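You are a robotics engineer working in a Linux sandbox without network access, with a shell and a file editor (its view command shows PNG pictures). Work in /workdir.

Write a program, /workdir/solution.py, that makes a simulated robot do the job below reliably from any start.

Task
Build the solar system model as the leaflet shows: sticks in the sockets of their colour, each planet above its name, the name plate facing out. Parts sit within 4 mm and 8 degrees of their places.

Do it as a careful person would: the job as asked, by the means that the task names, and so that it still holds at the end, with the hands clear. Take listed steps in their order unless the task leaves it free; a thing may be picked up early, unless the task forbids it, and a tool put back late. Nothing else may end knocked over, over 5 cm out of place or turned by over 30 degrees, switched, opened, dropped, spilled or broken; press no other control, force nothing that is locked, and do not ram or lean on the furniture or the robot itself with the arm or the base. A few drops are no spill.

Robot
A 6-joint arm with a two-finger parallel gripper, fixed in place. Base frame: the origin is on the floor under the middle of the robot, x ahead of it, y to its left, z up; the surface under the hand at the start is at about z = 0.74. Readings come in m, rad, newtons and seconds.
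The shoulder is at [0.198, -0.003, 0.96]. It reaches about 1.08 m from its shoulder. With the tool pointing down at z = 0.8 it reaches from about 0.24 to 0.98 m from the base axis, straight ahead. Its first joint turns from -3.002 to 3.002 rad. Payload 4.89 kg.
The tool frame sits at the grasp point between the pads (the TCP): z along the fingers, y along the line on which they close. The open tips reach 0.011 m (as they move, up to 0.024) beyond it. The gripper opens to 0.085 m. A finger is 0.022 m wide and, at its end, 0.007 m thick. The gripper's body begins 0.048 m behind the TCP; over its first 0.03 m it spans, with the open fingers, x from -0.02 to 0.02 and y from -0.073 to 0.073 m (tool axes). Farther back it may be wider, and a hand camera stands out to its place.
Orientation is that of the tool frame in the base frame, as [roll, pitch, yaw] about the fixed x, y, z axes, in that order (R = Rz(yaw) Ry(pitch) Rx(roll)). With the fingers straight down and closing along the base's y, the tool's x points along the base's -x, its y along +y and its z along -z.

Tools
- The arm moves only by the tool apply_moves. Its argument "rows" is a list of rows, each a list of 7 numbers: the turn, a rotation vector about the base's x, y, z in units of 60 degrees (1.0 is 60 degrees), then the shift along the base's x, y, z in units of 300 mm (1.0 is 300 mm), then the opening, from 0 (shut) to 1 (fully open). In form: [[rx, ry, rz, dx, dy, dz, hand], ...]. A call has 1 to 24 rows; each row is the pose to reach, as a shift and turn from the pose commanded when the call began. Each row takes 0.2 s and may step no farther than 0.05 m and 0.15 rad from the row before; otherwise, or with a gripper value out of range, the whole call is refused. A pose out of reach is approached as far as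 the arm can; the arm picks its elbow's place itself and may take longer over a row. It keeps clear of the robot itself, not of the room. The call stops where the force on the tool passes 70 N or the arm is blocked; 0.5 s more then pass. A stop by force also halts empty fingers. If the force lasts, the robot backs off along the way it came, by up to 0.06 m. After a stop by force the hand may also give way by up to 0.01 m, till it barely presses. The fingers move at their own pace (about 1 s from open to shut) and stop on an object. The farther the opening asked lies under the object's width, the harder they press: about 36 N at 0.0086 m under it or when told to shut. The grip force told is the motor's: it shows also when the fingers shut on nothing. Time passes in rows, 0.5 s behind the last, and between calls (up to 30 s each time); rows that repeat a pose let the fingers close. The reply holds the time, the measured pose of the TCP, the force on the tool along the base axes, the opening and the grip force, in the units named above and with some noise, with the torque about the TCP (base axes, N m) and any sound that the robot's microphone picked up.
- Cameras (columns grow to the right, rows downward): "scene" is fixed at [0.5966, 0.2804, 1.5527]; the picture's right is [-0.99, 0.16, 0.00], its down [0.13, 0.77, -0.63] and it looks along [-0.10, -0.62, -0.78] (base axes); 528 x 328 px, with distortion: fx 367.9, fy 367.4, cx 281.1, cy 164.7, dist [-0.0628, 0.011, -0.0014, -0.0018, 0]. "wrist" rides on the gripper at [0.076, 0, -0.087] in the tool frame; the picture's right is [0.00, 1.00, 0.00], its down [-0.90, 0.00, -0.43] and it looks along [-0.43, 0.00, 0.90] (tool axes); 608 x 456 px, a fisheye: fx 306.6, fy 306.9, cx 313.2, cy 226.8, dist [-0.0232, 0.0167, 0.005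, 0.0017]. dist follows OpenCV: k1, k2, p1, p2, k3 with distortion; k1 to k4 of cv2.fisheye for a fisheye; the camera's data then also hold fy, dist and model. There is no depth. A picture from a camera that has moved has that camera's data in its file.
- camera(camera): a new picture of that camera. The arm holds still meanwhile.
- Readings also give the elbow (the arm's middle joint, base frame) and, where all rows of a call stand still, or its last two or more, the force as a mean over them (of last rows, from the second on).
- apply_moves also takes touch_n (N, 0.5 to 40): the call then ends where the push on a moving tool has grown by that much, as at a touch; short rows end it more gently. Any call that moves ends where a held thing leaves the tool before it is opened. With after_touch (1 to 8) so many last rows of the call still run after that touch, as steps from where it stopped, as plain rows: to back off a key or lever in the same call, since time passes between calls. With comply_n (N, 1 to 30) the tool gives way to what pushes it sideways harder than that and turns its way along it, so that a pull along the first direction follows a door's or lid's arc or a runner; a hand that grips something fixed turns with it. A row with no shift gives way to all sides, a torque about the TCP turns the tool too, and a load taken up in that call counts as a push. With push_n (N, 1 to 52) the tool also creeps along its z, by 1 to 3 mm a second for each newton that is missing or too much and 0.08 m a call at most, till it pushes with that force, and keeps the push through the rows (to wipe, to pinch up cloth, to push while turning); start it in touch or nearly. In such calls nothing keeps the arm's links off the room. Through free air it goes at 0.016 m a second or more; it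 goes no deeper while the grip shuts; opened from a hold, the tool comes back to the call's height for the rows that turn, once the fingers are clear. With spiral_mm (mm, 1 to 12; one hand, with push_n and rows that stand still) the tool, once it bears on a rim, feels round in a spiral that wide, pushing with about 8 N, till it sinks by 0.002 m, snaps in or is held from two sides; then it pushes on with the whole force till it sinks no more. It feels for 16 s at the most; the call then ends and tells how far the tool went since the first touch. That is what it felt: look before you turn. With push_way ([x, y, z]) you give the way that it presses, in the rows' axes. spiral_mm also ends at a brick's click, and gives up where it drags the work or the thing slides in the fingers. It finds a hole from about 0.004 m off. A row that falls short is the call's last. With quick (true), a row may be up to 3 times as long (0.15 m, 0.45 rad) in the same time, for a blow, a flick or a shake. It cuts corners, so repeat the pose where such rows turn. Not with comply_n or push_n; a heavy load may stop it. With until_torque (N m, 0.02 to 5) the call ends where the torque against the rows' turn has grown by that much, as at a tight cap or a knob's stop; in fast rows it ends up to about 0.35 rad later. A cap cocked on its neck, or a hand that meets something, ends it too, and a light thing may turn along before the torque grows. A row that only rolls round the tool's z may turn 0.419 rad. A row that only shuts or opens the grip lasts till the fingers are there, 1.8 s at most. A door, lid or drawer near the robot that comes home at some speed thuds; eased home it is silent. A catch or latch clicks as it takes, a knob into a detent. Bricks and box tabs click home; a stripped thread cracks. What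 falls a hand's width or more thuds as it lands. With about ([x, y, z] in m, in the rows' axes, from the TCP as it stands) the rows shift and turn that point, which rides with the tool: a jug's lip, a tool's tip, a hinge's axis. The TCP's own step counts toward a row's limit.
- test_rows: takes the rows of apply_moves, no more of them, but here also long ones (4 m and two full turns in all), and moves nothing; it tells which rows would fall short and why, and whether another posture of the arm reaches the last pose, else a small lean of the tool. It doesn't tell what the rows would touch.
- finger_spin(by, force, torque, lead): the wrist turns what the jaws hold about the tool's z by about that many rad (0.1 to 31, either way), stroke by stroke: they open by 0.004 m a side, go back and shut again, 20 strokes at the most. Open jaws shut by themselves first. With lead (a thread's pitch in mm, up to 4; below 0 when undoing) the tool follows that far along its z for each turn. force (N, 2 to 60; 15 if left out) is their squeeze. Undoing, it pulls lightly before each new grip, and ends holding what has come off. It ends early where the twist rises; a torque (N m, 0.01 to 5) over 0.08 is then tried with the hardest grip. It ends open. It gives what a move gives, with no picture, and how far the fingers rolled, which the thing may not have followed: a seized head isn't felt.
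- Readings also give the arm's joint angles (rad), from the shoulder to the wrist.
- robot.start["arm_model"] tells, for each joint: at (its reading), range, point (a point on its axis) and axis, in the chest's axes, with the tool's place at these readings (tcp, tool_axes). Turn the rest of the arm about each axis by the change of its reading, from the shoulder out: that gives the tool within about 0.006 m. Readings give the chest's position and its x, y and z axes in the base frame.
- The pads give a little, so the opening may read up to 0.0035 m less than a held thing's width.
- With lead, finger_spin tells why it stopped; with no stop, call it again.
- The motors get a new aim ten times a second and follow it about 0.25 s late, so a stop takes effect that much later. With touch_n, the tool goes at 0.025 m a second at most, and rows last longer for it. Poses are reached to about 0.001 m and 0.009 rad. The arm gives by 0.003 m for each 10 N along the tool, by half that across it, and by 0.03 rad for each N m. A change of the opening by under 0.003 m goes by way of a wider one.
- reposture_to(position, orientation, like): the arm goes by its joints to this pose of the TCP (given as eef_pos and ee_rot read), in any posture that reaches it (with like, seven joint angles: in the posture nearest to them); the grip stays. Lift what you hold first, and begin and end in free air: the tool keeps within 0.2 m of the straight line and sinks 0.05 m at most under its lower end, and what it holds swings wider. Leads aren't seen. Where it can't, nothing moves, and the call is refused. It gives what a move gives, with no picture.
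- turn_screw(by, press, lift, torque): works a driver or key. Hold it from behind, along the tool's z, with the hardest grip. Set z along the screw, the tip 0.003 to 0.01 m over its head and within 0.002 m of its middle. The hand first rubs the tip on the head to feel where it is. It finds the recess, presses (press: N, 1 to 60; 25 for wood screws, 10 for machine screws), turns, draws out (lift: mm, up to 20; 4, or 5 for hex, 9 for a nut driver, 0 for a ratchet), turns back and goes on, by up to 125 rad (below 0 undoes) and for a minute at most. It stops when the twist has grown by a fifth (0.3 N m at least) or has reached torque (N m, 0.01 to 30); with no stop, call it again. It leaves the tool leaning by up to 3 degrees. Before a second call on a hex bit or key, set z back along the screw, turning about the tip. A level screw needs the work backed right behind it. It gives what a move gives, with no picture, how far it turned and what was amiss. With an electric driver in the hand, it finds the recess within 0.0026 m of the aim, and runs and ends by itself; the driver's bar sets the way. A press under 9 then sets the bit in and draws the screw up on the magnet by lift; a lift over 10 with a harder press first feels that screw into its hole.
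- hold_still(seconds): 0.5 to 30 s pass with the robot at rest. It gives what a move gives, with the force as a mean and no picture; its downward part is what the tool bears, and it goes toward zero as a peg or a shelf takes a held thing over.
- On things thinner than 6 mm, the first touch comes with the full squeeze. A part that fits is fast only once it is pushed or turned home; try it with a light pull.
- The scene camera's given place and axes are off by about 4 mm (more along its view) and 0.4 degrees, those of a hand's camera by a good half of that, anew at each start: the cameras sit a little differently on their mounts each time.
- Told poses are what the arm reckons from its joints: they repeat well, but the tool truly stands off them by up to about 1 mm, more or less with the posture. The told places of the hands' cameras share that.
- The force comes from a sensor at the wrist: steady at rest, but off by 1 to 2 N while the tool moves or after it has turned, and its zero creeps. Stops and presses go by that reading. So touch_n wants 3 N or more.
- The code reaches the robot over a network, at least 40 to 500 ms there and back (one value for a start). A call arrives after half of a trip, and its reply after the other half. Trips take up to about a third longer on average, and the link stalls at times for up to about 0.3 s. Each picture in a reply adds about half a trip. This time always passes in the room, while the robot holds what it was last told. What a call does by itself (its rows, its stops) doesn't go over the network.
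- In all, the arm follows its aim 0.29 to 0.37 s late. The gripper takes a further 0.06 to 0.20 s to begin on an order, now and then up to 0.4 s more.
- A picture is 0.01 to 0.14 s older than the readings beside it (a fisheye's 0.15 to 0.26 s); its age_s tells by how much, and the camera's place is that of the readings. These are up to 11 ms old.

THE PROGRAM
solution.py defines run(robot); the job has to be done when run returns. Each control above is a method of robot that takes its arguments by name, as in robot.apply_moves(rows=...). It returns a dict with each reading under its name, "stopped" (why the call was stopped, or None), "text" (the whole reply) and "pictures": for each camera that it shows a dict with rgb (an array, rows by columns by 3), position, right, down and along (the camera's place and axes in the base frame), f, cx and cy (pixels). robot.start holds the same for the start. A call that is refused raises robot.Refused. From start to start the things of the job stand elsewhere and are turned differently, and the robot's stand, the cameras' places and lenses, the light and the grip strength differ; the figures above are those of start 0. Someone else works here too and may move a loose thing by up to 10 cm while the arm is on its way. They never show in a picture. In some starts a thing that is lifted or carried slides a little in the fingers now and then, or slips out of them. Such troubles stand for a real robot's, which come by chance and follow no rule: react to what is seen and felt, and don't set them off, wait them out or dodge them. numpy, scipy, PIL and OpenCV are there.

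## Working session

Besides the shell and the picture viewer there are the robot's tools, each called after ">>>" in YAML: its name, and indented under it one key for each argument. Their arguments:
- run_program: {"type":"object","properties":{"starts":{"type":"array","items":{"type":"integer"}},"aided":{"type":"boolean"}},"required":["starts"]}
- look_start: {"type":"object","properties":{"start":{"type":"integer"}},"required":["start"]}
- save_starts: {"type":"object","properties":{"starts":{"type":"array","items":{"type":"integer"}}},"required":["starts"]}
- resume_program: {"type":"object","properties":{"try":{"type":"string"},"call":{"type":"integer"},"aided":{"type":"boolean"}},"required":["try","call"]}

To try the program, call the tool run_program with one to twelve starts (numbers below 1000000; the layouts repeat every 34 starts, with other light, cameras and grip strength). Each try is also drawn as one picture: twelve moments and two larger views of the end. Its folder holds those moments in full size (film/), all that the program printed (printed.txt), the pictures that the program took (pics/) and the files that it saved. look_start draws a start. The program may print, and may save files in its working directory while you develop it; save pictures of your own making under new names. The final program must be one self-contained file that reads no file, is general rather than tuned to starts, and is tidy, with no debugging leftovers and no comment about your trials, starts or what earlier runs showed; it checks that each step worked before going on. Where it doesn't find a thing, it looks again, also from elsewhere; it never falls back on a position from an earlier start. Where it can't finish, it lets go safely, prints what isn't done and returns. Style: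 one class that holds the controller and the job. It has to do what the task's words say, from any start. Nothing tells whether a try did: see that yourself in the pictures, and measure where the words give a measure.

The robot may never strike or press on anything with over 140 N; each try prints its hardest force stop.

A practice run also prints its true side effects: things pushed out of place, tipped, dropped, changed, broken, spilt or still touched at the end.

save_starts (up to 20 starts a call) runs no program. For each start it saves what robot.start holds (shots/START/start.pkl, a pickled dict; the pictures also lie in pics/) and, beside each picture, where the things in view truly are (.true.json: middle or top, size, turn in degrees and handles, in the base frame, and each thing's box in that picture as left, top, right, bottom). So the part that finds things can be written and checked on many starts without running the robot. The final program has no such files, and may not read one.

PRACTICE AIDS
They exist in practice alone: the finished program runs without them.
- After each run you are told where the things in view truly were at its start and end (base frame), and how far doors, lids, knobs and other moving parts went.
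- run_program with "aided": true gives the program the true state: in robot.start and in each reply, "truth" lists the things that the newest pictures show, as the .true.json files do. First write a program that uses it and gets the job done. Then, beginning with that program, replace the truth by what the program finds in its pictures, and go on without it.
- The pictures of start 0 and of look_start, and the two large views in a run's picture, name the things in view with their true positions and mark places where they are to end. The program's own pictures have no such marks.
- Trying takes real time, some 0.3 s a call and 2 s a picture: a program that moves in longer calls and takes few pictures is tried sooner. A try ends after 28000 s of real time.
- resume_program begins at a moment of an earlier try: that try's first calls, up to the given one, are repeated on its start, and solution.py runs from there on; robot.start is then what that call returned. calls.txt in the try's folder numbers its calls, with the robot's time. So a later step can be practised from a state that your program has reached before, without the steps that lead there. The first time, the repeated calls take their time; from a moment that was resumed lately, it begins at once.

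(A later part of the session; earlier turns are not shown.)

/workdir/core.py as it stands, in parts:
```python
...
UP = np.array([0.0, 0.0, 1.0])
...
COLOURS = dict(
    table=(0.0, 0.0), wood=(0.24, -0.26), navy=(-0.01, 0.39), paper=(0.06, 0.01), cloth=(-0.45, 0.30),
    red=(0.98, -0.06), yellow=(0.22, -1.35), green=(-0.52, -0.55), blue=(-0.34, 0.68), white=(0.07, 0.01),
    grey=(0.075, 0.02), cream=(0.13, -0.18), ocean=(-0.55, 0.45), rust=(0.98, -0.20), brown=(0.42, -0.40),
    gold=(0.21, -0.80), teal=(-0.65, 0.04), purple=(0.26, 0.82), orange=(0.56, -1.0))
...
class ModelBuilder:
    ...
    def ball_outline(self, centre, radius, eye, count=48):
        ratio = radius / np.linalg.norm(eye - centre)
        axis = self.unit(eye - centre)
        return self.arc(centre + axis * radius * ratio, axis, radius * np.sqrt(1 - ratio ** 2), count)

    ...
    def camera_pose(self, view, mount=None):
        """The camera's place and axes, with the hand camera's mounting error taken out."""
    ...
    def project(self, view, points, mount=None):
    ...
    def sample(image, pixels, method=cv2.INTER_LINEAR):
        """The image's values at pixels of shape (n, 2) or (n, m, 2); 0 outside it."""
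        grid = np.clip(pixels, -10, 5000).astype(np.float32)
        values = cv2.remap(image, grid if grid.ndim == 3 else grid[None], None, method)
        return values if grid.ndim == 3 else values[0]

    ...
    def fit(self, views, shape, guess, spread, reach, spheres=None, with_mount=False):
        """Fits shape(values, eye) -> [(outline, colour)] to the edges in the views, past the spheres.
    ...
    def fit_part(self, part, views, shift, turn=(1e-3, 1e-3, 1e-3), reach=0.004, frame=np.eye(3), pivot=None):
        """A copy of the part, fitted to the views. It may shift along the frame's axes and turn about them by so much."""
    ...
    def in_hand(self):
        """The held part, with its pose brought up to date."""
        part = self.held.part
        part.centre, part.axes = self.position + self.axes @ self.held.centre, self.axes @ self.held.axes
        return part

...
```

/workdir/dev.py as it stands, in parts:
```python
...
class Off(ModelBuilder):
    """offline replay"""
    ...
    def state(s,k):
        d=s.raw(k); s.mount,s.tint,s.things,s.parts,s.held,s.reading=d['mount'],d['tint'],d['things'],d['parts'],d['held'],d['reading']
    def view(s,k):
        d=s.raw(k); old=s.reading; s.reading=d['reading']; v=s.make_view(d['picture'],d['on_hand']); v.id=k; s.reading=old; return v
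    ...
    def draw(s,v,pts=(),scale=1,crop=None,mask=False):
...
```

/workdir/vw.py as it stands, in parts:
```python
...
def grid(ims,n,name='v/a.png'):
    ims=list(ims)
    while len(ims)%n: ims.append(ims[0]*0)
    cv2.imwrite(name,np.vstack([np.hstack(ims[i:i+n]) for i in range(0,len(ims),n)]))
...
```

```bash
cd /workdir && F=runs/010_start0/log.txt; C='s/np.float64//; s/array//; s/  */ /g'; a=$(grep -n "install white stick" $F | cut -d: -f1); sed -n "${a},\$p" $F | grep -v "find \|at grip\|  over \|reply" | sed "$C" | cut -c1-130 | head -70; grep "  side\|study" $F | grep "Neptune \[\|Uranus \[\|Jupiter\|Saturn" | grep -v stick | sed "$C" | awk '{k=$4; n[k]++; if(n[k]<=5) print}'
```

```text
[7524s v826] === install white stick of Sun
[7529s v826] grip white stick of Sun [ 0.6333 -0.0177 0.8692] (([0., 0., 0.]), (-0.2617993877991493)) room 0.0400 gap 0.0240 direc
[7529s v827] hover [ 0.6303 -0.0154 0.8126] [-0.003 0.0023 -0.0001] [-0.0407 0.0241 0.9989] 0.3423 0.0138
[7546s v832] candidate white stick of Sun [ 0.4849 -0.0091 0.7464] 0.2128 0.5347 0.1019
[7546s v832] candidate white stick of Sun [0.5579 0.0501 0.7462] 0.1985 0.2404 0.0713
[7546s v832] candidate white stick of Sun [0.5131 0.0109 0.7459] 0.1976 0.2765 0.0604
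[7546s v832] candidate white stick of Sun [ 0.7689 -0.1175 0.8128] 0.5832 0.6882 0.5358
[7546s v832] candidate white stick of Sun [ 0.7473 -0.1257 0.8131] 0.2842 0.4179 0.1004
[7554s v833] study white stick of Sun [ 0.7671 -0.1161 0.8133] 0.8341 0.2518
[7558s v834] side white stick of Sun [ 0.767 -0.1161 0.813 ] 0.7859 0.2663
[7561s v835] side white stick of Sun [ 0.767 -0.1162 0.8129] 0.7798 0.2105
[7567s v836] side white stick of Sun [ 0.7669 -0.116 0.8128] 0.7484 0.2191
[7572s v837] side white stick of Sun [ 0.7668 -0.116 0.8129] 0.7373 0.2423
[7576s v837] grip white stick of Sun [ 0.7721 -0.1166 0.8691] (([0., 0., 0.]), (1.4553422033428367)) room 0.0400 gap 0.0240 direct
[7576s v838] hover [ 0.7665 -0.1164 0.8129] [-0.0003 -0.0005 -0. ] [ 0.1045 -0.0146 0.9944] 1.0000 0.5912
[7582s v838] shut 0.0118 [1.0, -0.6, 0.1]
[7590s v838] seat white stick of Sun [ 0.5519 -0.2921 0.8797] (([-0.0025, 0. , 0. ]), (1.5707963267948966)) room 0.0330
[7590s v839] held [ 0.0031 0.0001 -0.0001] [-0.0001 0.0637 0. ] 0.8500 0.4119
[7590s v839] base [ 0.0003 0.0005 0.001 -0. ] 0.8415
[7594s v839] touch [ 0.0005 -0.0004 0.0187] [-0.2, -0.9, 0.9]
[7596s v839] push {} [ 0.0006 -0.0007 0.0186] [-0.4, -0.7, 6.0]
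[7614s v839] push {'spiral_mm': 3} [ 0.0031 -0.0021 0.0175] [-2.5, -0.4, 8.4]
[7619s v839] seat white stick of Sun [ 0.5523 -0.2921 0.8797] (([ 0.0612, -0.0001, 0. ]), (1.5708003348286468)) room 0.0315
[7619s v840] held [ 0.0014 0.0002 -0.0002] [0.0001 0.0296 0. ] 0.4986 0.3723
[7624s v840] set down white stick of Sun [ 0.3341 -0.2999 0.8642] (([-0.0185, -0.1046, 0. ]), (1.3962634015954638)) 0.0400
[7629s v840] down [ 0.0002 -0.0007 -0.005 ] [0.0, -0.1, 0.1]
[7636s v841] study white stick of Sun [ 0.3407 -0.3012 0.8034] 0.2509 0.0573
[7636s v841] candidate white stick of Sun [ 0.3104 -0.3375 0.7502] 0.6881 0.9107 0.7735
[7636s v841] candidate white stick of Sun [ 0.3284 -0.3193 0.7471] 0.3677 0.7267 0.4268
[7636s v841] candidate white stick of Sun [ 0.2901 -0.3588 0.7554] 0.3616 0.7740 0.4450
[7636s v841] candidate white stick of Sun [ 0.3356 -0.3231 0.8044] 0.2841 0.6294 0.4272
[7636s v841] candidate white stick of Sun [ 0.2954 -0.363 0.8129] 0.2441 0.4054 0.2153
[7636s v841] candidate white stick of Sun [ 0.3128 -0.3443 0.8052] 0.2242 0.2631 0.0941
[7640s v842] side white stick of Sun [ 0.3112 -0.3365 0.7512] 0.7646 0.6088
[7645s v843] side white stick of Sun [ 0.3126 -0.3361 0.7528] 0.9139 0.5682
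[7649s v844] side white stick of Sun [ 0.3129 -0.3358 0.7528] 0.8357 0.5071
[7657s v845] side white stick of Sun [ 0.3128 -0.3359 0.7528] 0.8196 0.5230
[7663s v845] grip white stick of Sun [ 0.2656 -0.3841 0.7734] (([ 0.6233, -0.6108, 0. ]), (-2.346056507246733)) room 0.0088 gap 0.
[7663s v846] hover [ 0.3139 -0.3351 0.7528] [ 0.0011 0.0009 -0. ] [ 0.6895 0.7075 -0.1552] 0.9464 0.7362
[7669s v846] shut 0.0118 [-0.1, -0.2, 0.9]
[7678s v846] seat white stick of Sun [ 0.5616 -0.2825 0.8923] (([-0.4117, 0.4117, 0. ]), (-2.3561944901923453)) room 0.0400
[7678s v847] held [-0.0003 0.0003 0.0003] [-0.0005 -0.0086 0.0003] 0.9323 0.5980
[7678s v847] base [ 0.0003 -0.0004 -0.0015 0. ] 0.8517
[7684s v847] touch [0. 0. 0.0004] [0.2, -0.9, 1.2]
[7688s v848] check white stick of Sun [ 0.0005 0.0006 -0. ] [0.0057 0.0081 1. ] 0.8667 0.7659
[7688s v848] === end white stick of Sun True real 10755
[7688s v848] === install Sun
[7693s v849] study Sun [ 0.2422 -0.671 0.7659] 0.9375 0.5024
[7698s v850] side Sun [ 0.2421 -0.6708 0.7666] 0.8021 0.4162
[7703s v851] side Sun [ 0.2421 -0.6709 0.7665] 0.7847 0.3753
[7707s v852] side Sun [ 0.2422 -0.6709 0.7666] 0.7812 0.3386
[7713s v853] side Sun [ 0.2421 -0.6708 0.7665] 0.7750 0.3319
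[7717s v853] grip Sun [ 0.2421 -0.6708 0.7745] (([0., 0., 0.]), (0.7853981633974485)) room 0.0107 gap 0.0680 direct True [ 0. 0. -
[7717s v854] hover [ 0.2418 -0.6704 0.7665] [-0.0003 0.0004 -0. ] [0. 0. 1.] 0.8750 0.5250
[7724s v854] shut 0.0536 [-0.3, 0.0, 0.0]
[7733s v854] seat Sun [ 0.5534 -0.2911 0.9114] (([0., 0., 0.]), (0.7853981633974482)) room 0.0222
[7733s v855] held [-0.0005 0. 0.0004] [ 0. 0. -0.] 0.8182 0.3143
[7733s v855] base [-0.0002 0.0003 0.0009 -0. ] 0.8543
[7733s v855] support [-0.0008 -0.0005 0. ] [-0.0032 0.0011 1. ] 0.8667 0.6579
[7739s v855] touch [-0.0001 0.0002 -0.0037] [0.1, 0.1, -0.8]
[7743s v856] check Sun [-0.0005 0.0001 -0.0002] [0. 0. 1.] 0.4792 0.2505
[7761s v861] candidate Sun [ 0.5611 -0.1785 0.7801] 0.2404 0.4007 0.1216
[7761s v861] candidate Sun [ 0.5999 -0.3144 0.7826] 0.1624 0.3167 0.0954
[7761s v861] candidate Sun [ 0.5809 -0.3416 0.7807] 0.1415 0.3398 0.0203
[7761s v861] candidate Sun [ 0.5718 -0.1767 0.7818] 0.2450 0.3260 0.0984
[7761s v861] candidate Sun [ 0.5992 -0.3158 0.7846] 0.1608 0.3283 0.1046
[7761s v861] candidate Sun [ 0.5807 -0.3419 0.781 ] 0.1422 0.3355 0.0200
[7777s v866] candidate Sun [ 0.5618 -0.1783 0.78 ] 0.2411 0.3969 0.1254
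[7777s v866] candidate Sun [ 0.6002 -0.3154 0.7828] 0.1755 0.3167 0.0955
[7777s v866] candidate Sun [ 0.5761 -0.1638 0.7664] 0.1581 0.4453 0.1329
[2410s v234] study Saturn [ 0.2358 -0.3458 0.7659] 0.8750 0.6989
[2414s v235] side Saturn [ 0.2354 -0.3461 0.7654] 0.7745 0.6049
[2418s v236] side Saturn [ 0.2356 -0.3459 0.7654] 0.7688 0.5715
[2423s v237] side Saturn [ 0.2357 -0.3459 0.7654] 0.7581 0.4895
[2428s v238] side Saturn [ 0.2358 -0.346 0.7654] 0.6557 0.4899
[3905s v352] study Jupiter [ 0.3435 -0.6074 0.7649] 0.5969 0.6337
[3907s v353] side Jupiter [ 0.3434 -0.6072 0.7653] 0.5751 0.5561
[3911s v354] side Jupiter [ 0.3463 -0.6076 0.7701] 0.6068 0.3864
[3916s v355] side Jupiter [ 0.3474 -0.6064 0.7709] 0.6458 0.3729
[3921s v356] side Jupiter [ 0.3473 -0.6065 0.7708] 0.6041 0.3960
[3998s v370] study Neptune [ 0.1589 -0.586 0.7563] 0.9792 0.9206
[4001s v371] side Neptune [ 0.159 -0.5861 0.756 ] 0.9062 0.8301
[4005s v372] side Neptune [ 0.159 -0.5861 0.7561] 0.9236 0.7886
[4010s v373] side Neptune [ 0.1591 -0.5861 0.7561] 0.8333 0.7440
[4015s v374] side Neptune [ 0.1591 -0.5862 0.756 ] 0.7833 0.7574
[5564s v492] study Uranus [ 0.4925 -0.6481 0.7552] 0.7708 0.7666
[5569s v493] side Uranus [ 0.4925 -0.6478 0.7561] 0.8750 0.6799
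[5572s v494] side Uranus [ 0.4925 -0.6479 0.756 ] 0.8542 0.6814
[5578s v495] side Uranus [ 0.4926 -0.6481 0.7558] 0.8351 0.7124
[5703s v515] study Uranus [0.7196 0.0765 0.7546] 0.8958 0.8297
```

```bash
cd /workdir && cat > t5.py <<'E'
from dev import *
from vw import grid
ims=[]
o=Off('010_start0')
for k in (17,19,42,43,46):
    o.state(k); v=o.view(k); e=o.camera_pose(v)[0]; p=[p for p in o.parts if p.name==('red stick of Mars' if k<30 else 'yellow stick of Venus')][0]
    ims.append(o.draw(v,[],3,(p.centre,380)))
for k in (81,106,120,130,146):
    o.state(k); v=o.view(k); e=o.camera_pose(v)[0]; p=o.in_hand()
    ims.append(o.draw(v,[],2,(p.centre-0.005*UP,380)))
grid(ims,5)
E
python3 t5.py
```

```text
(no output)
```

View /workdir/v/a.png

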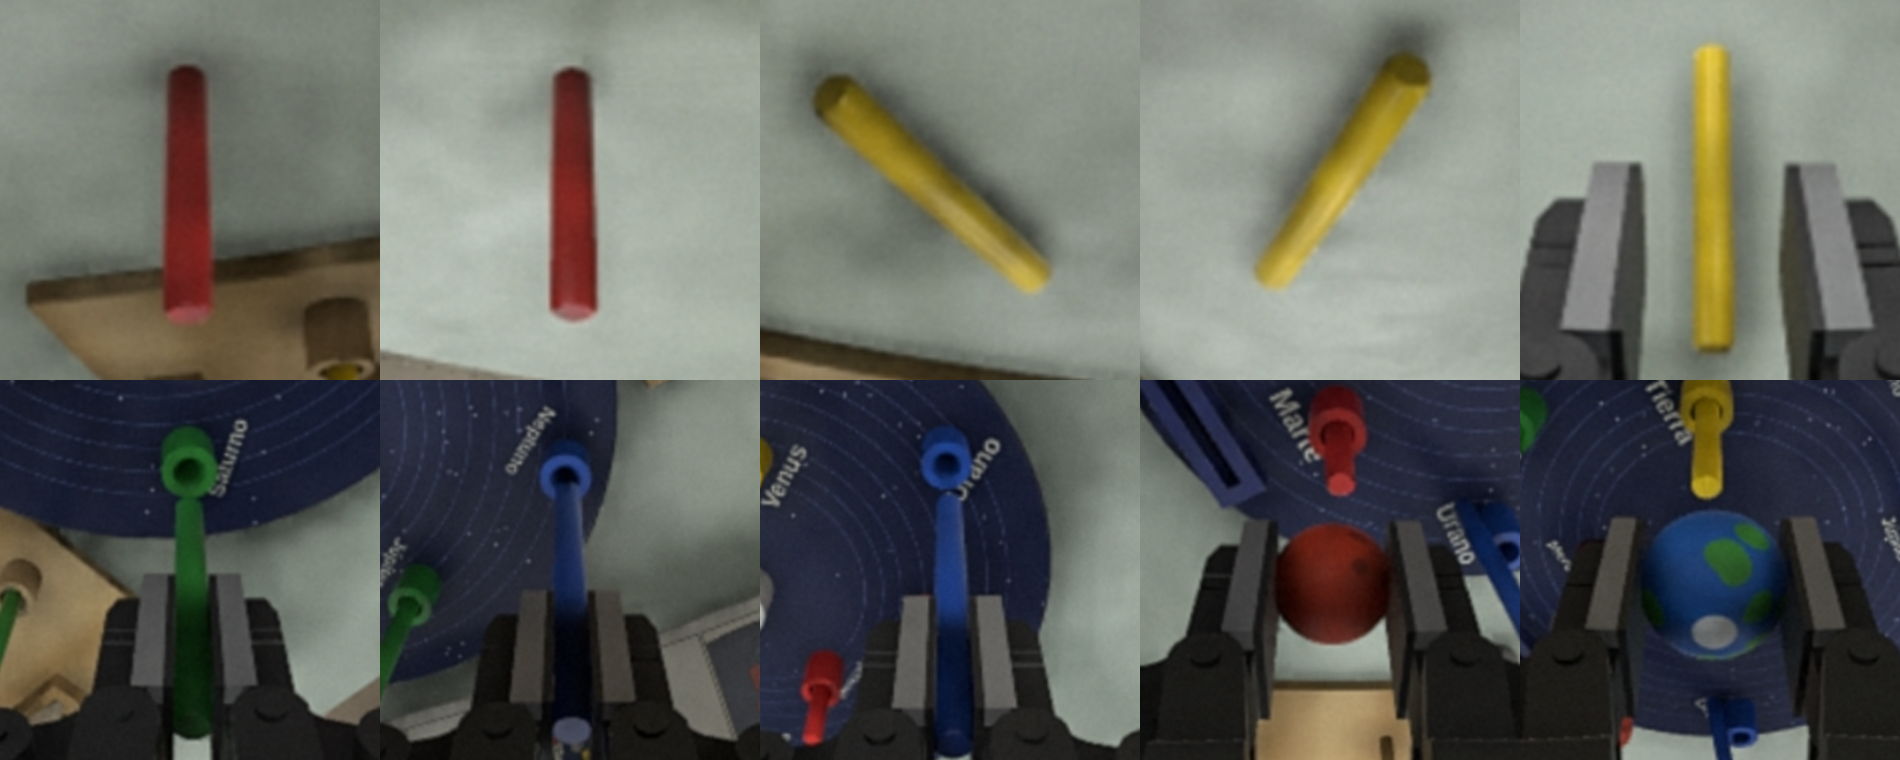

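```bash
cd /workdir && cat > t5.py <<'E'
from dev import *
from vw import grid
o=Off('010_start0'); o.quiet=True
S=dict(Mars=(124,128),Mercury=(132,136),Earth=(140,144),Saturn=(234,238),Jupiter=(352,356),Neptune=(370,374),Uranus=(492,495),Sun=(849,853))
ims=[]
for n,(a,b) in S.items():
    o.state(b+1); p=[p for p in o.parts if p.name==n][0]; views=[o.view(k) for k in range(a,b+1)]
    # radius fit
    def shape(x,eye): return [(o.ball_outline(x[:3],x[3],eye),p.colour)]
    f=o.fit(views,shape,[*p.centre,p.radius],[.002]*4,0.002)
    ch=[]
    for v in views:
        e=o.camera_pose(v)[0]
        pts=np.vstack([o.ball_outline(p.centre,p.radius*s,e,int(60*s))[:,:3] for s in np.arange(0.2,0.92,0.1)])
        ch.append(o.sample(v.chroma,o.project(v,pts))-o.tint)
    ch=np.vstack(ch).astype('f4')
    _,lab,cen=cv2.kmeans(ch,3,None,(3,50,1e-3),3,cv2.KMEANS_PP_CENTERS)
    print(n,f.values,round(f.share,2),COLOURS[p.colour],[(np.round(c,2).tolist(),round(float((lab==i).mean()),2)) for i,c in enumerate(cen.astype(float))])
    for v in (views[0],views[1],views[3]):
        d=np.linalg.norm(o.camera_pose(v)[0]-p.centre); s=75/(p.radius/d*306)
        ims.append(o.draw(v,[],s,(p.centre,200))[::-1,::-1])
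grid(ims,9)
# sun height at the end
o.state(856); p=[p for p in o.parts if p.name=='Sun'][0]
views=[o.view(k) for k in range(856,862)]
f=o.fit_part(p,views,(.003,.003,.01),reach=0.01); print(f.centre,f.share,'hole',0.888+p.half-f.centre[2])
E
python3 t5.py; grep -A25 "install name plate" runs/010_start0/log.txt | cut -c1-150| head -14
```

```text
Mars [ 0.2928 -0.5363  0.7587  0.0122] 0.92 (0.98, -0.2) [([1.04, -0.24], 0.41), ([0.85, -0.15], 0.28), ([1.01, -0.43], 0.31)]
Mercury [ 0.4345 -0.4509  0.7487  0.0109] 0.84 (0.075, 0.02) [([0.07, 0.02], 0.97), ([-0.28, 0.65], 0.02), ([-0.05, 0.32], 0.02)]
Earth [ 0.4016 -0.1297  0.7533  0.0147] 0.83 (-0.55, 0.45) [([-0.34, 0.21], 0.21), ([-0.58, -0.4], 0.17), ([-0.55, 0.59], 0.62)]
Saturn [ 0.2358 -0.3457  0.7655  0.019 ] 0.66 (0.21, -0.8) [([0.22, -0.77], 0.52), ([0.18, -0.51], 0.23), ([0.29, -1.0], 0.26)]
Jupiter [ 0.3472 -0.6064  0.7709  0.0239] 0.61 (0.42, -0.4) [([0.4, -0.34], 0.46), ([0.23, -0.2], 0.3), ([0.49, -0.47], 0.24)]
Neptune [ 0.1592 -0.5862  0.7559  0.0167] 0.88 (0.26, 0.82) [([0.25, 0.8], 0.46), ([0.29, 0.89], 0.36), ([0.19, 0.66], 0.18)]
Uranus [ 0.4926 -0.6482  0.756   0.0172] 0.92 (-0.65, 0.04) [([-0.7, 0.03], 0.46), ([-0.48, 0.02], 0.2), ([-0.6, 0.03], 0.34)]
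Sun [ 0.2422 -0.6708  0.7668  0.0278] 0.78 (0.56, -1.0) [([0.56, -0.72], 0.2), ([0.59, -1.36], 0.36), ([0.61, -1.07], 0.43)]
[ 0.5525 -0.2911  0.8985] 0.9430379746835443 hole 0.016797113529409602
[7777s v866] === install name plate
[7782s v867] study name plate [ 0.7812 -0.1178  0.7611] 0.4340 -0.0000
[7798s v872] find base [ 0.552  -0.2921  4.411   0.    ] 1.1896 0.7794
[7798s v872] find rack [ 0.7077 -0.0692  0.9512 -0.0003] 0.8914 0.8664
[7798s v872] find tray [ 0.2852 -0.4923  3.9239 -0.0002] 1.1070 0.8666
[7798s v872]    candidate name plate [1.0178 0.0546 0.7426] 0.3508 0.5310 0.3377
[7798s v872]    candidate name plate [ 0.9052 -0.4048  0.7426] 0.2861 0.5831 -0.0010
[7798s v872]    candidate name plate [ 0.6416 -0.9811  0.7423] 0.2773 0.5396 0.1015
[7798s v872]    candidate name plate [ 0.9014 -0.3962  0.7553] 0.5363 0.4390 0.1298
[7798s v872]    candidate name plate [ 0.5323 -0.6022  0.7562] 0.4998 0.4402 0.1431
[7798s v872]    candidate name plate [0.9827 0.0705 0.7525] 0.4869 0.3378 0.0195
[7815s v877] find base [ 0.552  -0.2921  4.4116 -0.    ] 1.1852 0.7607
[7815s v877] find rack [ 0.7081 -0.0691  0.9506 -0.0003] 0.8901 0.8788
[7815s v877] find tray [ 0.2852 -0.4921  3.9224 -0.0003] 1.1079 0.8919
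```

View /workdir/v/a.png

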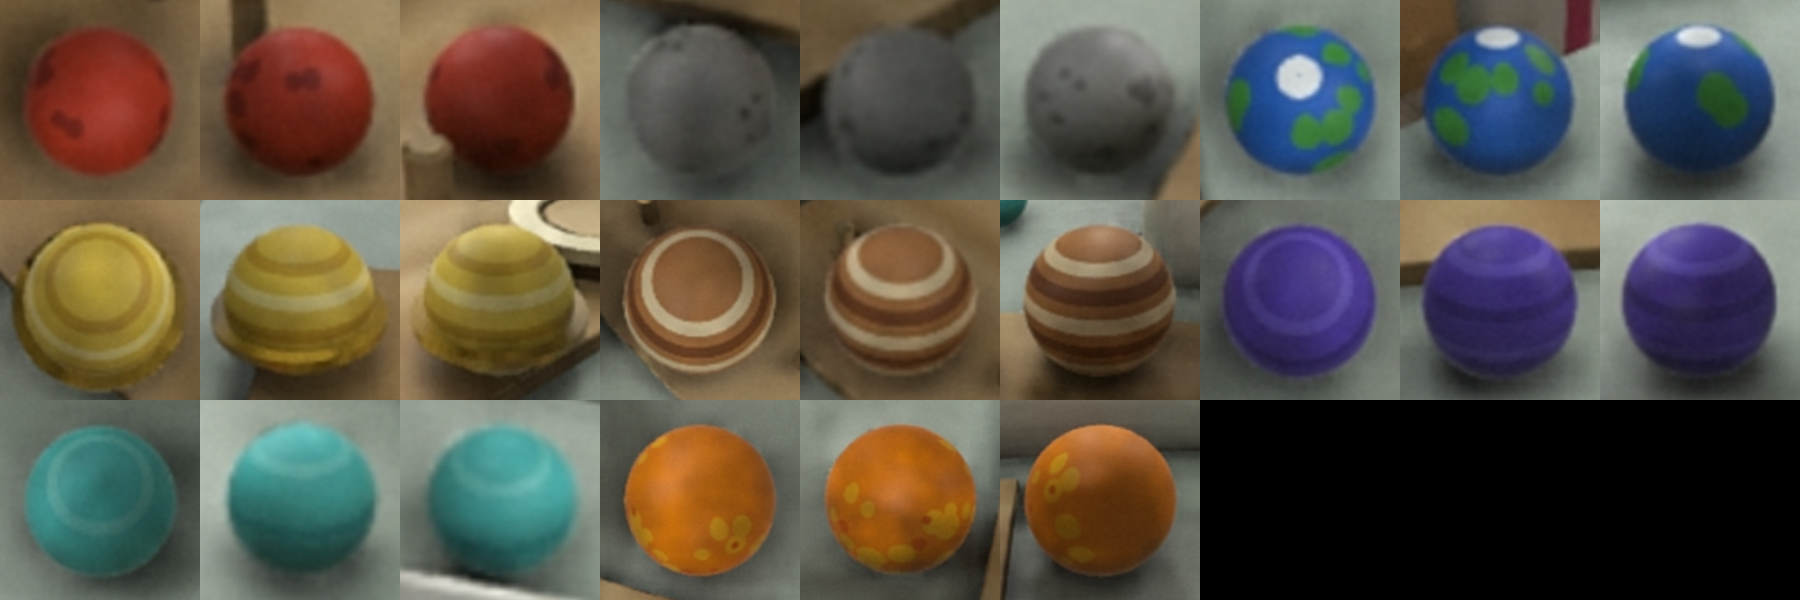

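```bash
cd /workdir && ls && wc -l src/* && cat mk.sh && cat src/00_head.py src/10_geom.py src/20_world.py
```

```text
__pycache__
cal0.npy
core.py
dev.py
devlib.py
geo.py
mk.sh
pics
runs
shots
solution.py
src
start0
t1.py
t2.py
t3.py
t4.py
t5.py
t6.py
v
vw.py
   76 src/00_head.py
  101 src/10_geom.py
  127 src/20_world.py
  202 src/30_motion.py
  204 src/40_vision.py
  154 src/50_survey.py
  132 src/60_parts.py
   48 src/65_study.py
  318 src/70_hand.py
   78 src/90_job.py
 1440 total
#!/bin/bash
cd /workdir; cat src/[0-9]*.py > core.py; python3 -c "import core"
"""Builds the solar system model in the order of its leaflet.

The hand camera finds the things on the table by colour and measures them by fitting their known
outlines to its pictures. Grips and routes are chosen against a simple model of the table top.
Every part is measured again in the hand, lowered until it is felt to sit, and looked at afterwards.
Lengths are in metres and angles in radians, unless a line says otherwise.
"""
import heapq
from types import SimpleNamespace as Bag

import cv2
import numpy as np
from scipy.spatial.transform import Rotation

UP = np.array([0.0, 0.0, 1.0])
TABLE_Z, BOARD_Z, DISC_Z, RIM_Z, SOCKET_FLOOR_Z, SLOT_Z = 0.740, 0.748, 0.756, 0.778, 0.758, 0.768
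OVERVIEW_Z = 1.07
FULL_GAP, PAD_HALF = 0.085, 0.011
PITCHES = np.radians(np.arange(-60, 36, 5))
CAMERA = np.array([0.076, 0.0, -0.087])
CAMERA_DIP = 0.445

# Colours as (log red/green, log blue/green), measured from the colour of the table top.
TABLE_TINT = (-0.04, -0.10)
COLOURS = dict(
    table=(0.0, 0.0), wood=(0.24, -0.26), navy=(-0.01, 0.39), paper=(0.06, 0.01), cloth=(-0.45, 0.30),
    red=(0.98, -0.06), yellow=(0.22, -1.35), green=(-0.52, -0.55), blue=(-0.34, 0.68), white=(0.07, 0.01),
    grey=(0.075, 0.02), cream=(0.13, -0.18), ocean=(-0.55, 0.45), rust=(0.98, -0.20), brown=(0.42, -0.40),
    gold=(0.21, -0.80), teal=(-0.65, 0.04), purple=(0.26, 0.82), orange=(0.56, -1.0))

# The base, in its own frame: name -> (orbit radius, bearing in degrees, colour of socket and stick).
SOCKETS = dict(
    Mercury=(0.054, 247.5, "red"), Mars=(0.080, 292.5, "red"), Venus=(0.062, 22.5, "yellow"),
    Earth=(0.070, 157.5, "yellow"), Jupiter=(0.090, 67.5, "green"), Saturn=(0.099, 202.5, "green"),
    Uranus=(0.108, 337.5, "blue"), Neptune=(0.117, 112.5, "blue"), Sun=(0.0, 0.0, "white"))
DISC_RADIUS, SLOT_Y = 0.135, -0.116

# The parts. Sticks: colour -> (radius, length). Balls: name -> (colour, radius, depth of the hole).
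STICKS = dict(red=(0.004, 0.05), yellow=(0.004, 0.07), green=(0.004, 0.09), blue=(0.004, 0.11), white=(0.006, 0.13))
BALLS = dict(
    Mercury=("grey", 0.011, 0.012), Mars=("rust", 0.0125, 0.012), Venus=("cream", 0.014, 0.012),
    Earth=("ocean", 0.015, 0.012), Jupiter=("brown", 0.024, 0.012), Saturn=("gold", 0.019, 0.012),
    Uranus=("teal", 0.0175, 0.012), Neptune=("purple", 0.0165, 0.012), Sun=("orange", 0.028, 0.012))
FLAT_RADIUS, COLLAR_RADIUS, COLLAR_DROP = 0.0062, 0.0225, 0.003
RING_OUTER, RING_INNER, RING_THICKNESS = 0.0297, 0.0197, 0.005
PLATE = np.array([0.070, 0.004, 0.028])

# The other things on the table, each in its own frame.
SIZES = dict(table=(1.2, 0.8), rack=(0.20, 0.22), tray=(0.24, 0.30), bin=(0.215, 0.272))
CUPS = [("green", -0.075, 0.025), ("yellow", -0.025, 0.025), ("blue", 0.025, 0.025), ("red", 0.075, 0.025),
        ("yellow", -0.075, -0.03), ("blue", -0.025, -0.03), ("red", 0.025, -0.03), ("green", 0.075, -0.03),
        ("white", 0.0, 0.08)]
PEGS = [(x, y) for x in (-0.082, 0.0, 0.082) for y in (-0.057, 0.0264, 0.1145)]
CUP_Z, HOLDER_Y, HOLDER_Z, PEDESTAL_Y, BIN_Z = 0.766, -0.085, 0.760, -0.113, 0.83
LEAFLET_WIDTH, LEAFLET_HEIGHT, LEAFLET_LEAN = 0.42, 0.30, 0.524


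def run(robot):
    ModelBuilder(robot).build()


class ModelBuilder:
    """The controller and the job."""

    def __init__(self, robot):
        self.robot = robot
        self.reading = robot.start
        self.opening = min(robot.start["finger_gap"], FULL_GAP)
        self.arm = self.arm_lengths(robot.start)
        self.mount = np.zeros(6)
        self.tint = np.array(TABLE_TINT, np.float32)
        self.shapes = {name: self.thing_spheres(name) for name in ("table", "base", "rack", "tray", "leaflet", "bin")}
        self.things = {}
        self.parts = []
        self.held = None

    # ------------------------------------------------------------------ geometry

    @staticmethod
    def altered(bag, **changes):
        return Bag(**{**vars(bag), **changes})

    @staticmethod
    def unit(v):
        v = np.asarray(v, float)
        return v / (np.linalg.norm(v, axis=-1, keepdims=True) + 1e-12)

    @staticmethod
    def wrap(angle):
        return (angle + np.pi) % (2 * np.pi) - np.pi

    @staticmethod
    def spin(angle):
        c, s = np.cos(angle), np.sin(angle)
        return np.array([[c, -s, 0], [s, c, 0], [0, 0, 1.0]])

    @staticmethod
    def turn(vector):
        return cv2.Rodrigues(np.asarray(vector, float))[0]

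    @staticmethod
    def turn_vector(matrix):
        return Rotation.from_matrix(matrix).as_rotvec()

    def swing(self, a, b):
        """The least rotation that takes direction a to direction b."""
        axis = np.cross(a, b)
        if np.linalg.norm(axis) < 1e-9:
            axis = np.cross(a, [0.6, 0.8, 0.0]) * 1e-3 * (np.dot(a, b) < 0)
        return self.turn(self.unit(axis) * np.arccos(np.clip(np.dot(a, b), -1, 1)))

    def downward(self, heading, pitch=0.0):
        """Tool axes with the camera facing the heading and the fingers raised that way by pitch."""
        c, s = np.cos(pitch), np.sin(pitch)
        return self.spin(heading) @ np.array([[-c, 0, s], [0, 1, 0], [-s, 0, -c]])

    def place_in(self, pose, points):
        """Points given in the frame of a thing at pose (x, y, yaw, rise), in the base frame."""
        return np.asarray(points, float) @ self.spin(pose[2]).T + [pose[0], pose[1], pose[3]]

    def local(self, name, points):
        pose = self.things[name]
        return (np.asarray(points, float) - [pose[0], pose[1], pose[3]]) @ self.spin(pose[2])

    @staticmethod
    def socket_spot(name, z):
        radius, bearing, _ = SOCKETS[name]
        return np.array([radius * np.cos(np.radians(bearing)), radius * np.sin(np.radians(bearing)), z])

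    @staticmethod
    def corners(width, depth, z, y=0.0):
        return np.array([[a * width / 2, y + b * depth / 2, z] for a, b in ((-1, -1), (1, -1), (1, 1), (-1, 1))])

    @staticmethod
    def leaflet_spots(across, up):
        across, up = np.broadcast_arrays(across, up)
        spots = [across, up * np.sin(LEAFLET_LEAN), TABLE_Z + 0.004 + up * np.cos(LEAFLET_LEAN)]
        return np.stack(spots, -1).reshape(-1, 3)

    # Outlines are rows of (point, tangent, weight) and run counter-clockwise as the camera sees them.

    def arc(self, centre, axis, radius, count, toward=None, half=np.pi):
        u = np.asarray((0.31, 0.9, 0.3) if toward is None else toward, float)
        u = self.unit(u - axis * (u @ axis))
        v = np.array([axis[1] * u[2] - axis[2] * u[1], axis[2] * u[0] - axis[0] * u[2], axis[0] * u[1] - axis[1] * u[0]])
        a = half * ((2 * np.arange(count)[:, None] + 1) / count - 1)
        return np.hstack([centre + radius * (np.cos(a) * u + np.sin(a) * v), np.cos(a) * v - np.sin(a) * u,
                          np.ones((count, 1))])

    def line(self, a, b, count):
        t = np.linspace(0.08, 0.92, count)[:, None]
        return np.hstack([a + t * (b - a), np.tile(np.append(self.unit(b - a), 1.0), (count, 1))])

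    def polygon(self, corners, count):
        return np.vstack([self.line(a, b, count) for a, b in zip(corners, np.roll(corners, -1, 0))])

    def ball_outline(self, centre, radius, eye, count=48):
        ratio = radius / np.linalg.norm(eye - centre)
        axis = self.unit(eye - centre)
        return self.arc(centre + axis * radius * ratio, axis, radius * np.sqrt(1 - ratio ** 2), count)

    def rod_outline(self, foot, top, radius, eye, count=12, ends=(True, True)):
        axis = self.unit(top - foot)
        front = self.unit(eye - foot - axis * ((eye - foot) @ axis))
        side = np.cross(axis, front) * radius
        pieces = [self.line(foot + side, top + side, count), self.line(top - side, foot - side, count)]
        for end, out, wanted in ((foot, -axis, ends[0]), (top, axis, ends[1])):
            if wanted:
                sign = 1.0 if (eye - end) @ out > 0 else -1.0
                pieces.append(self.arc(end, sign * out, radius, 8, -sign * front, 1.1))
        return np.vstack(pieces)


    def box_outline(self, centre, axes, size, sides):
        """The outline of a box whose faces on these sides (signs along its axes) are turned to the camera."""
        corners = np.array([(1, 1, -1), (1, -1, -1), (1, -1, 1), (-1, -1, 1), (-1, 1, 1), (-1, 1, -1)]) * sides * size / 2
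        return self.polygon(centre + corners[::-int(np.prod(sides))] @ axes.T, 10)
    # ------------------------------------------------------------------ what is in the way

    @staticmethod
    def finger_reach(gap):
        """How far the finger tips reach beyond the TCP at this gap."""
        return np.sqrt(0.0575 ** 2 - (gap / 2 - 0.0057) ** 2) - 0.033

    def hand_boxes(self, gap):
        """The hand as rounded boxes in the tool frame: rows of (low corner, high corner, rounding)."""
        y, z = gap / 2, self.finger_reach(gap)
        finger = np.array([
            [-0.011, y, z - 0.012, 0.011, y + 0.0075, z, 0],
            [-0.011, y, z - 0.038, 0.011, y + 0.015, z - 0.012, 0],
            [-0.0195, y, z - 0.058, 0.0195, y + 0.033, z - 0.038, 0],
            [-0.0195, 0, z - 0.075, 0.0195, min(y + 0.05, 0.075), z - 0.058, 0]])
        other = finger[:, [0, 4, 2, 3, 1, 5, 6]] * [1, -1, 1, 1, -1, 1, 1]
        body = [[-0.02, -0.074, -0.097, 0.02, 0.074, z - 0.075, 0],
                [-0.055, -0.022, -0.11, 0.04, 0.022, -0.072, 0],
                [0.04, -0.01, -0.118, 0.08, 0.01, -0.092, 0],
                [0.074, -0.008, -0.105, 0.093, 0.008, -0.086, 0.009],
                [0, 0, -0.26, 0, 0, -0.11, 0.043]]
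        return np.vstack([finger, other, body])

    @staticmethod
    def chain(a, b, radius, spacing=None):
        a, b = np.asarray(a, float), np.asarray(b, float)
        count = int(np.linalg.norm(b - a) / (spacing or radius)) + 2
        return np.column_stack([np.linspace(a, b, count), np.full(count, radius)])

    def loop(self, corners, radius, spacing=None):
        return np.vstack([self.chain(a, b, radius, spacing) for a, b in zip(corners, np.roll(corners, -1, 0))])

    def hoop(self, centre, axis, radius, thickness, count):
        return np.column_stack([self.arc(np.asarray(centre, float), axis, radius, count)[:, :3], np.full(count, thickness)])

    def thing_spheres(self, name):
        """A thing on the table as spheres (x, y, z, radius) in its own frame."""
        if name == "base":
            spheres = [self.hoop([0, 0, DISC_Z - 0.008], UP, DISC_RADIUS - 0.007, 0.008, 130),
                       self.loop(self.corners(0.074, 0.009, SLOT_Z - 0.004, SLOT_Y), 0.004)]
            for socket in SOCKETS:
                radius = 0.009 if socket == "Sun" else 0.006
                spheres += [self.hoop(self.socket_spot(socket, RIM_Z - d), UP, radius, 0.0033, 10) for d in (0.003, 0.009, 0.016)]
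        elif name == "rack":
            spheres = [self.loop(self.corners(0.192, 0.212, BOARD_Z - 0.004), 0.004),
                       self.loop(self.corners(0.076, 0.009, HOLDER_Z - 0.004, HOLDER_Y), 0.004)]
            for colour, x, y in CUPS:
                spheres += [self.hoop([x, y, CUP_Z - d], UP, STICKS[colour][0] + 0.002, 0.0033, 10) for d in (0.003, 0.01)]
        elif name == "tray":
            spheres = [self.loop(self.corners(0.232, 0.292, BOARD_Z - 0.004), 0.004),
                       self.hoop([0, PEDESTAL_Y, BOARD_Z + 0.004], UP, 0.019, 0.004, 30),
                       self.hoop([0, PEDESTAL_Y, BOARD_Z + 0.009], UP, 0.013, 0.005, 16)]
            spheres += [self.chain([x, y, BOARD_Z], [x, y, BOARD_Z + 0.0145], 0.0028) for x, y in PEGS]
        elif name == "bin":
            width, depth = SIZES["bin"]
            spheres = [self.loop(self.corners(width - 0.008, depth - 0.008, z), 0.007, 0.009)
                       for z in np.arange(BIN_Z - 0.004, TABLE_Z, -0.014)]
            spheres += [self.chain([x, -0.09, BIN_Z - 0.01], [x, 0.09, BIN_Z - 0.01], 0.035) for x in (-0.06, 0, 0.06)]
        elif name == "leaflet":
            across = np.linspace(-0.5, 0.5, 36) * (LEAFLET_WIDTH - 0.006)
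            sheet = self.leaflet_spots(across, np.linspace(0, LEAFLET_HEIGHT, 26)[:, None]) + [0, 0.005, -0.003]
            spheres = [np.column_stack([sheet, np.full(len(sheet), 0.009)])]
        else:
            spheres = [np.empty((0, 4))]
        return np.vstack(spheres)

    def part_spheres(self, part):
        centre, (along, _, axis) = part.centre, part.axes.T
        if part.kind == "stick":
            half = axis * (part.half - part.radius / 2)
            return self.chain(centre - half, centre + half, part.radius * 1.08)
        if part.kind == "ring":
            return self.hoop(centre, axis, RING_OUTER - 0.003, 0.0035, 48)
        if part.kind == "plate":
            rim = self.corners(PLATE[0] - 0.004, PLATE[2] - 0.004, 0)[:, :2] @ [along, axis]
            return self.loop(centre + rim, 0.003)
        return np.array([[*centre, COLLAR_RADIUS if part.name == "Saturn" else part.radius]])

    def obstacles(self, *left_out):
        """All that is known to stand on the table, but for the things and parts named, as spheres."""
        spheres = [np.empty((0, 4))]
        for name, pose in self.things.items():
            if name not in left_out:
                own = self.shapes[name]
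                spheres.append(np.column_stack([self.place_in(pose, own[:, :3]), own[:, 3]]))
        for part in self.parts:
            if part.centre is not None and part.name not in left_out and not (self.held and self.held.part is part):
                spheres.append(self.part_spheres(part))
        return np.vstack(spheres)

    def inside(self, name, points):
        """How far within a thing's footprint the points lie."""
        spots = self.local(name, points)[..., :2]
        if name == "base":
            return DISC_RADIUS - np.linalg.norm(spots, axis=-1)
        if name == "leaflet":
            return ([LEAFLET_WIDTH / 2, 0.095] - np.abs(spots - [0, 0.095])).min(-1)
        return (np.array(SIZES[name]) / 2 - np.abs(spots)).min(-1)

    def ground(self, points):
        """The height of the surface under the points."""
        height = np.full(np.shape(points)[:-1], TABLE_Z)
        for name, z in (("leaflet", TABLE_Z + 0.003), ("rack", BOARD_Z), ("tray", BOARD_Z), ("base", DISC_Z)):
            if name in self.things:
                height = np.where(self.inside(name, points) > 0, z, height)
        return height

    @staticmethod
    def clearance(position, axes, boxes, spheres, limit=0.04):
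        """The least distance between the boxes, carried at this pose, and the spheres."""
        spots = (spheres[:, :3] - position) @ axes
        pad = boxes[:, 6:] + limit
        near = ((spots + spheres[:, 3:] > (boxes[:, :3] - pad).min(0))
                & (spots - spheres[:, 3:] < (boxes[:, 3:6] + pad).max(0))).all(1)
        if not near.any():
            return limit
        spots = spots[near, None]
        out = np.maximum(boxes[:, :3] - spots, spots - boxes[:, 3:6])
        distance = np.linalg.norm(np.maximum(out, 0), axis=2) + np.minimum(out.max(2), 0)
        return min(limit, (distance - boxes[:, 6] - spheres[near, 3:]).min())

    def headroom(self, position, axes, boxes):
        """The least height of the boxes, carried at this pose, over the surfaces under them."""
        picks = np.array([[a, b, c] for a in (0, 3) for b in (1, 4) for c in (2, 5)])
        spots = position + boxes[:, picks] @ axes.T
        return (spots[..., 2] - boxes[:, 6:] - self.ground(spots)).min()
```

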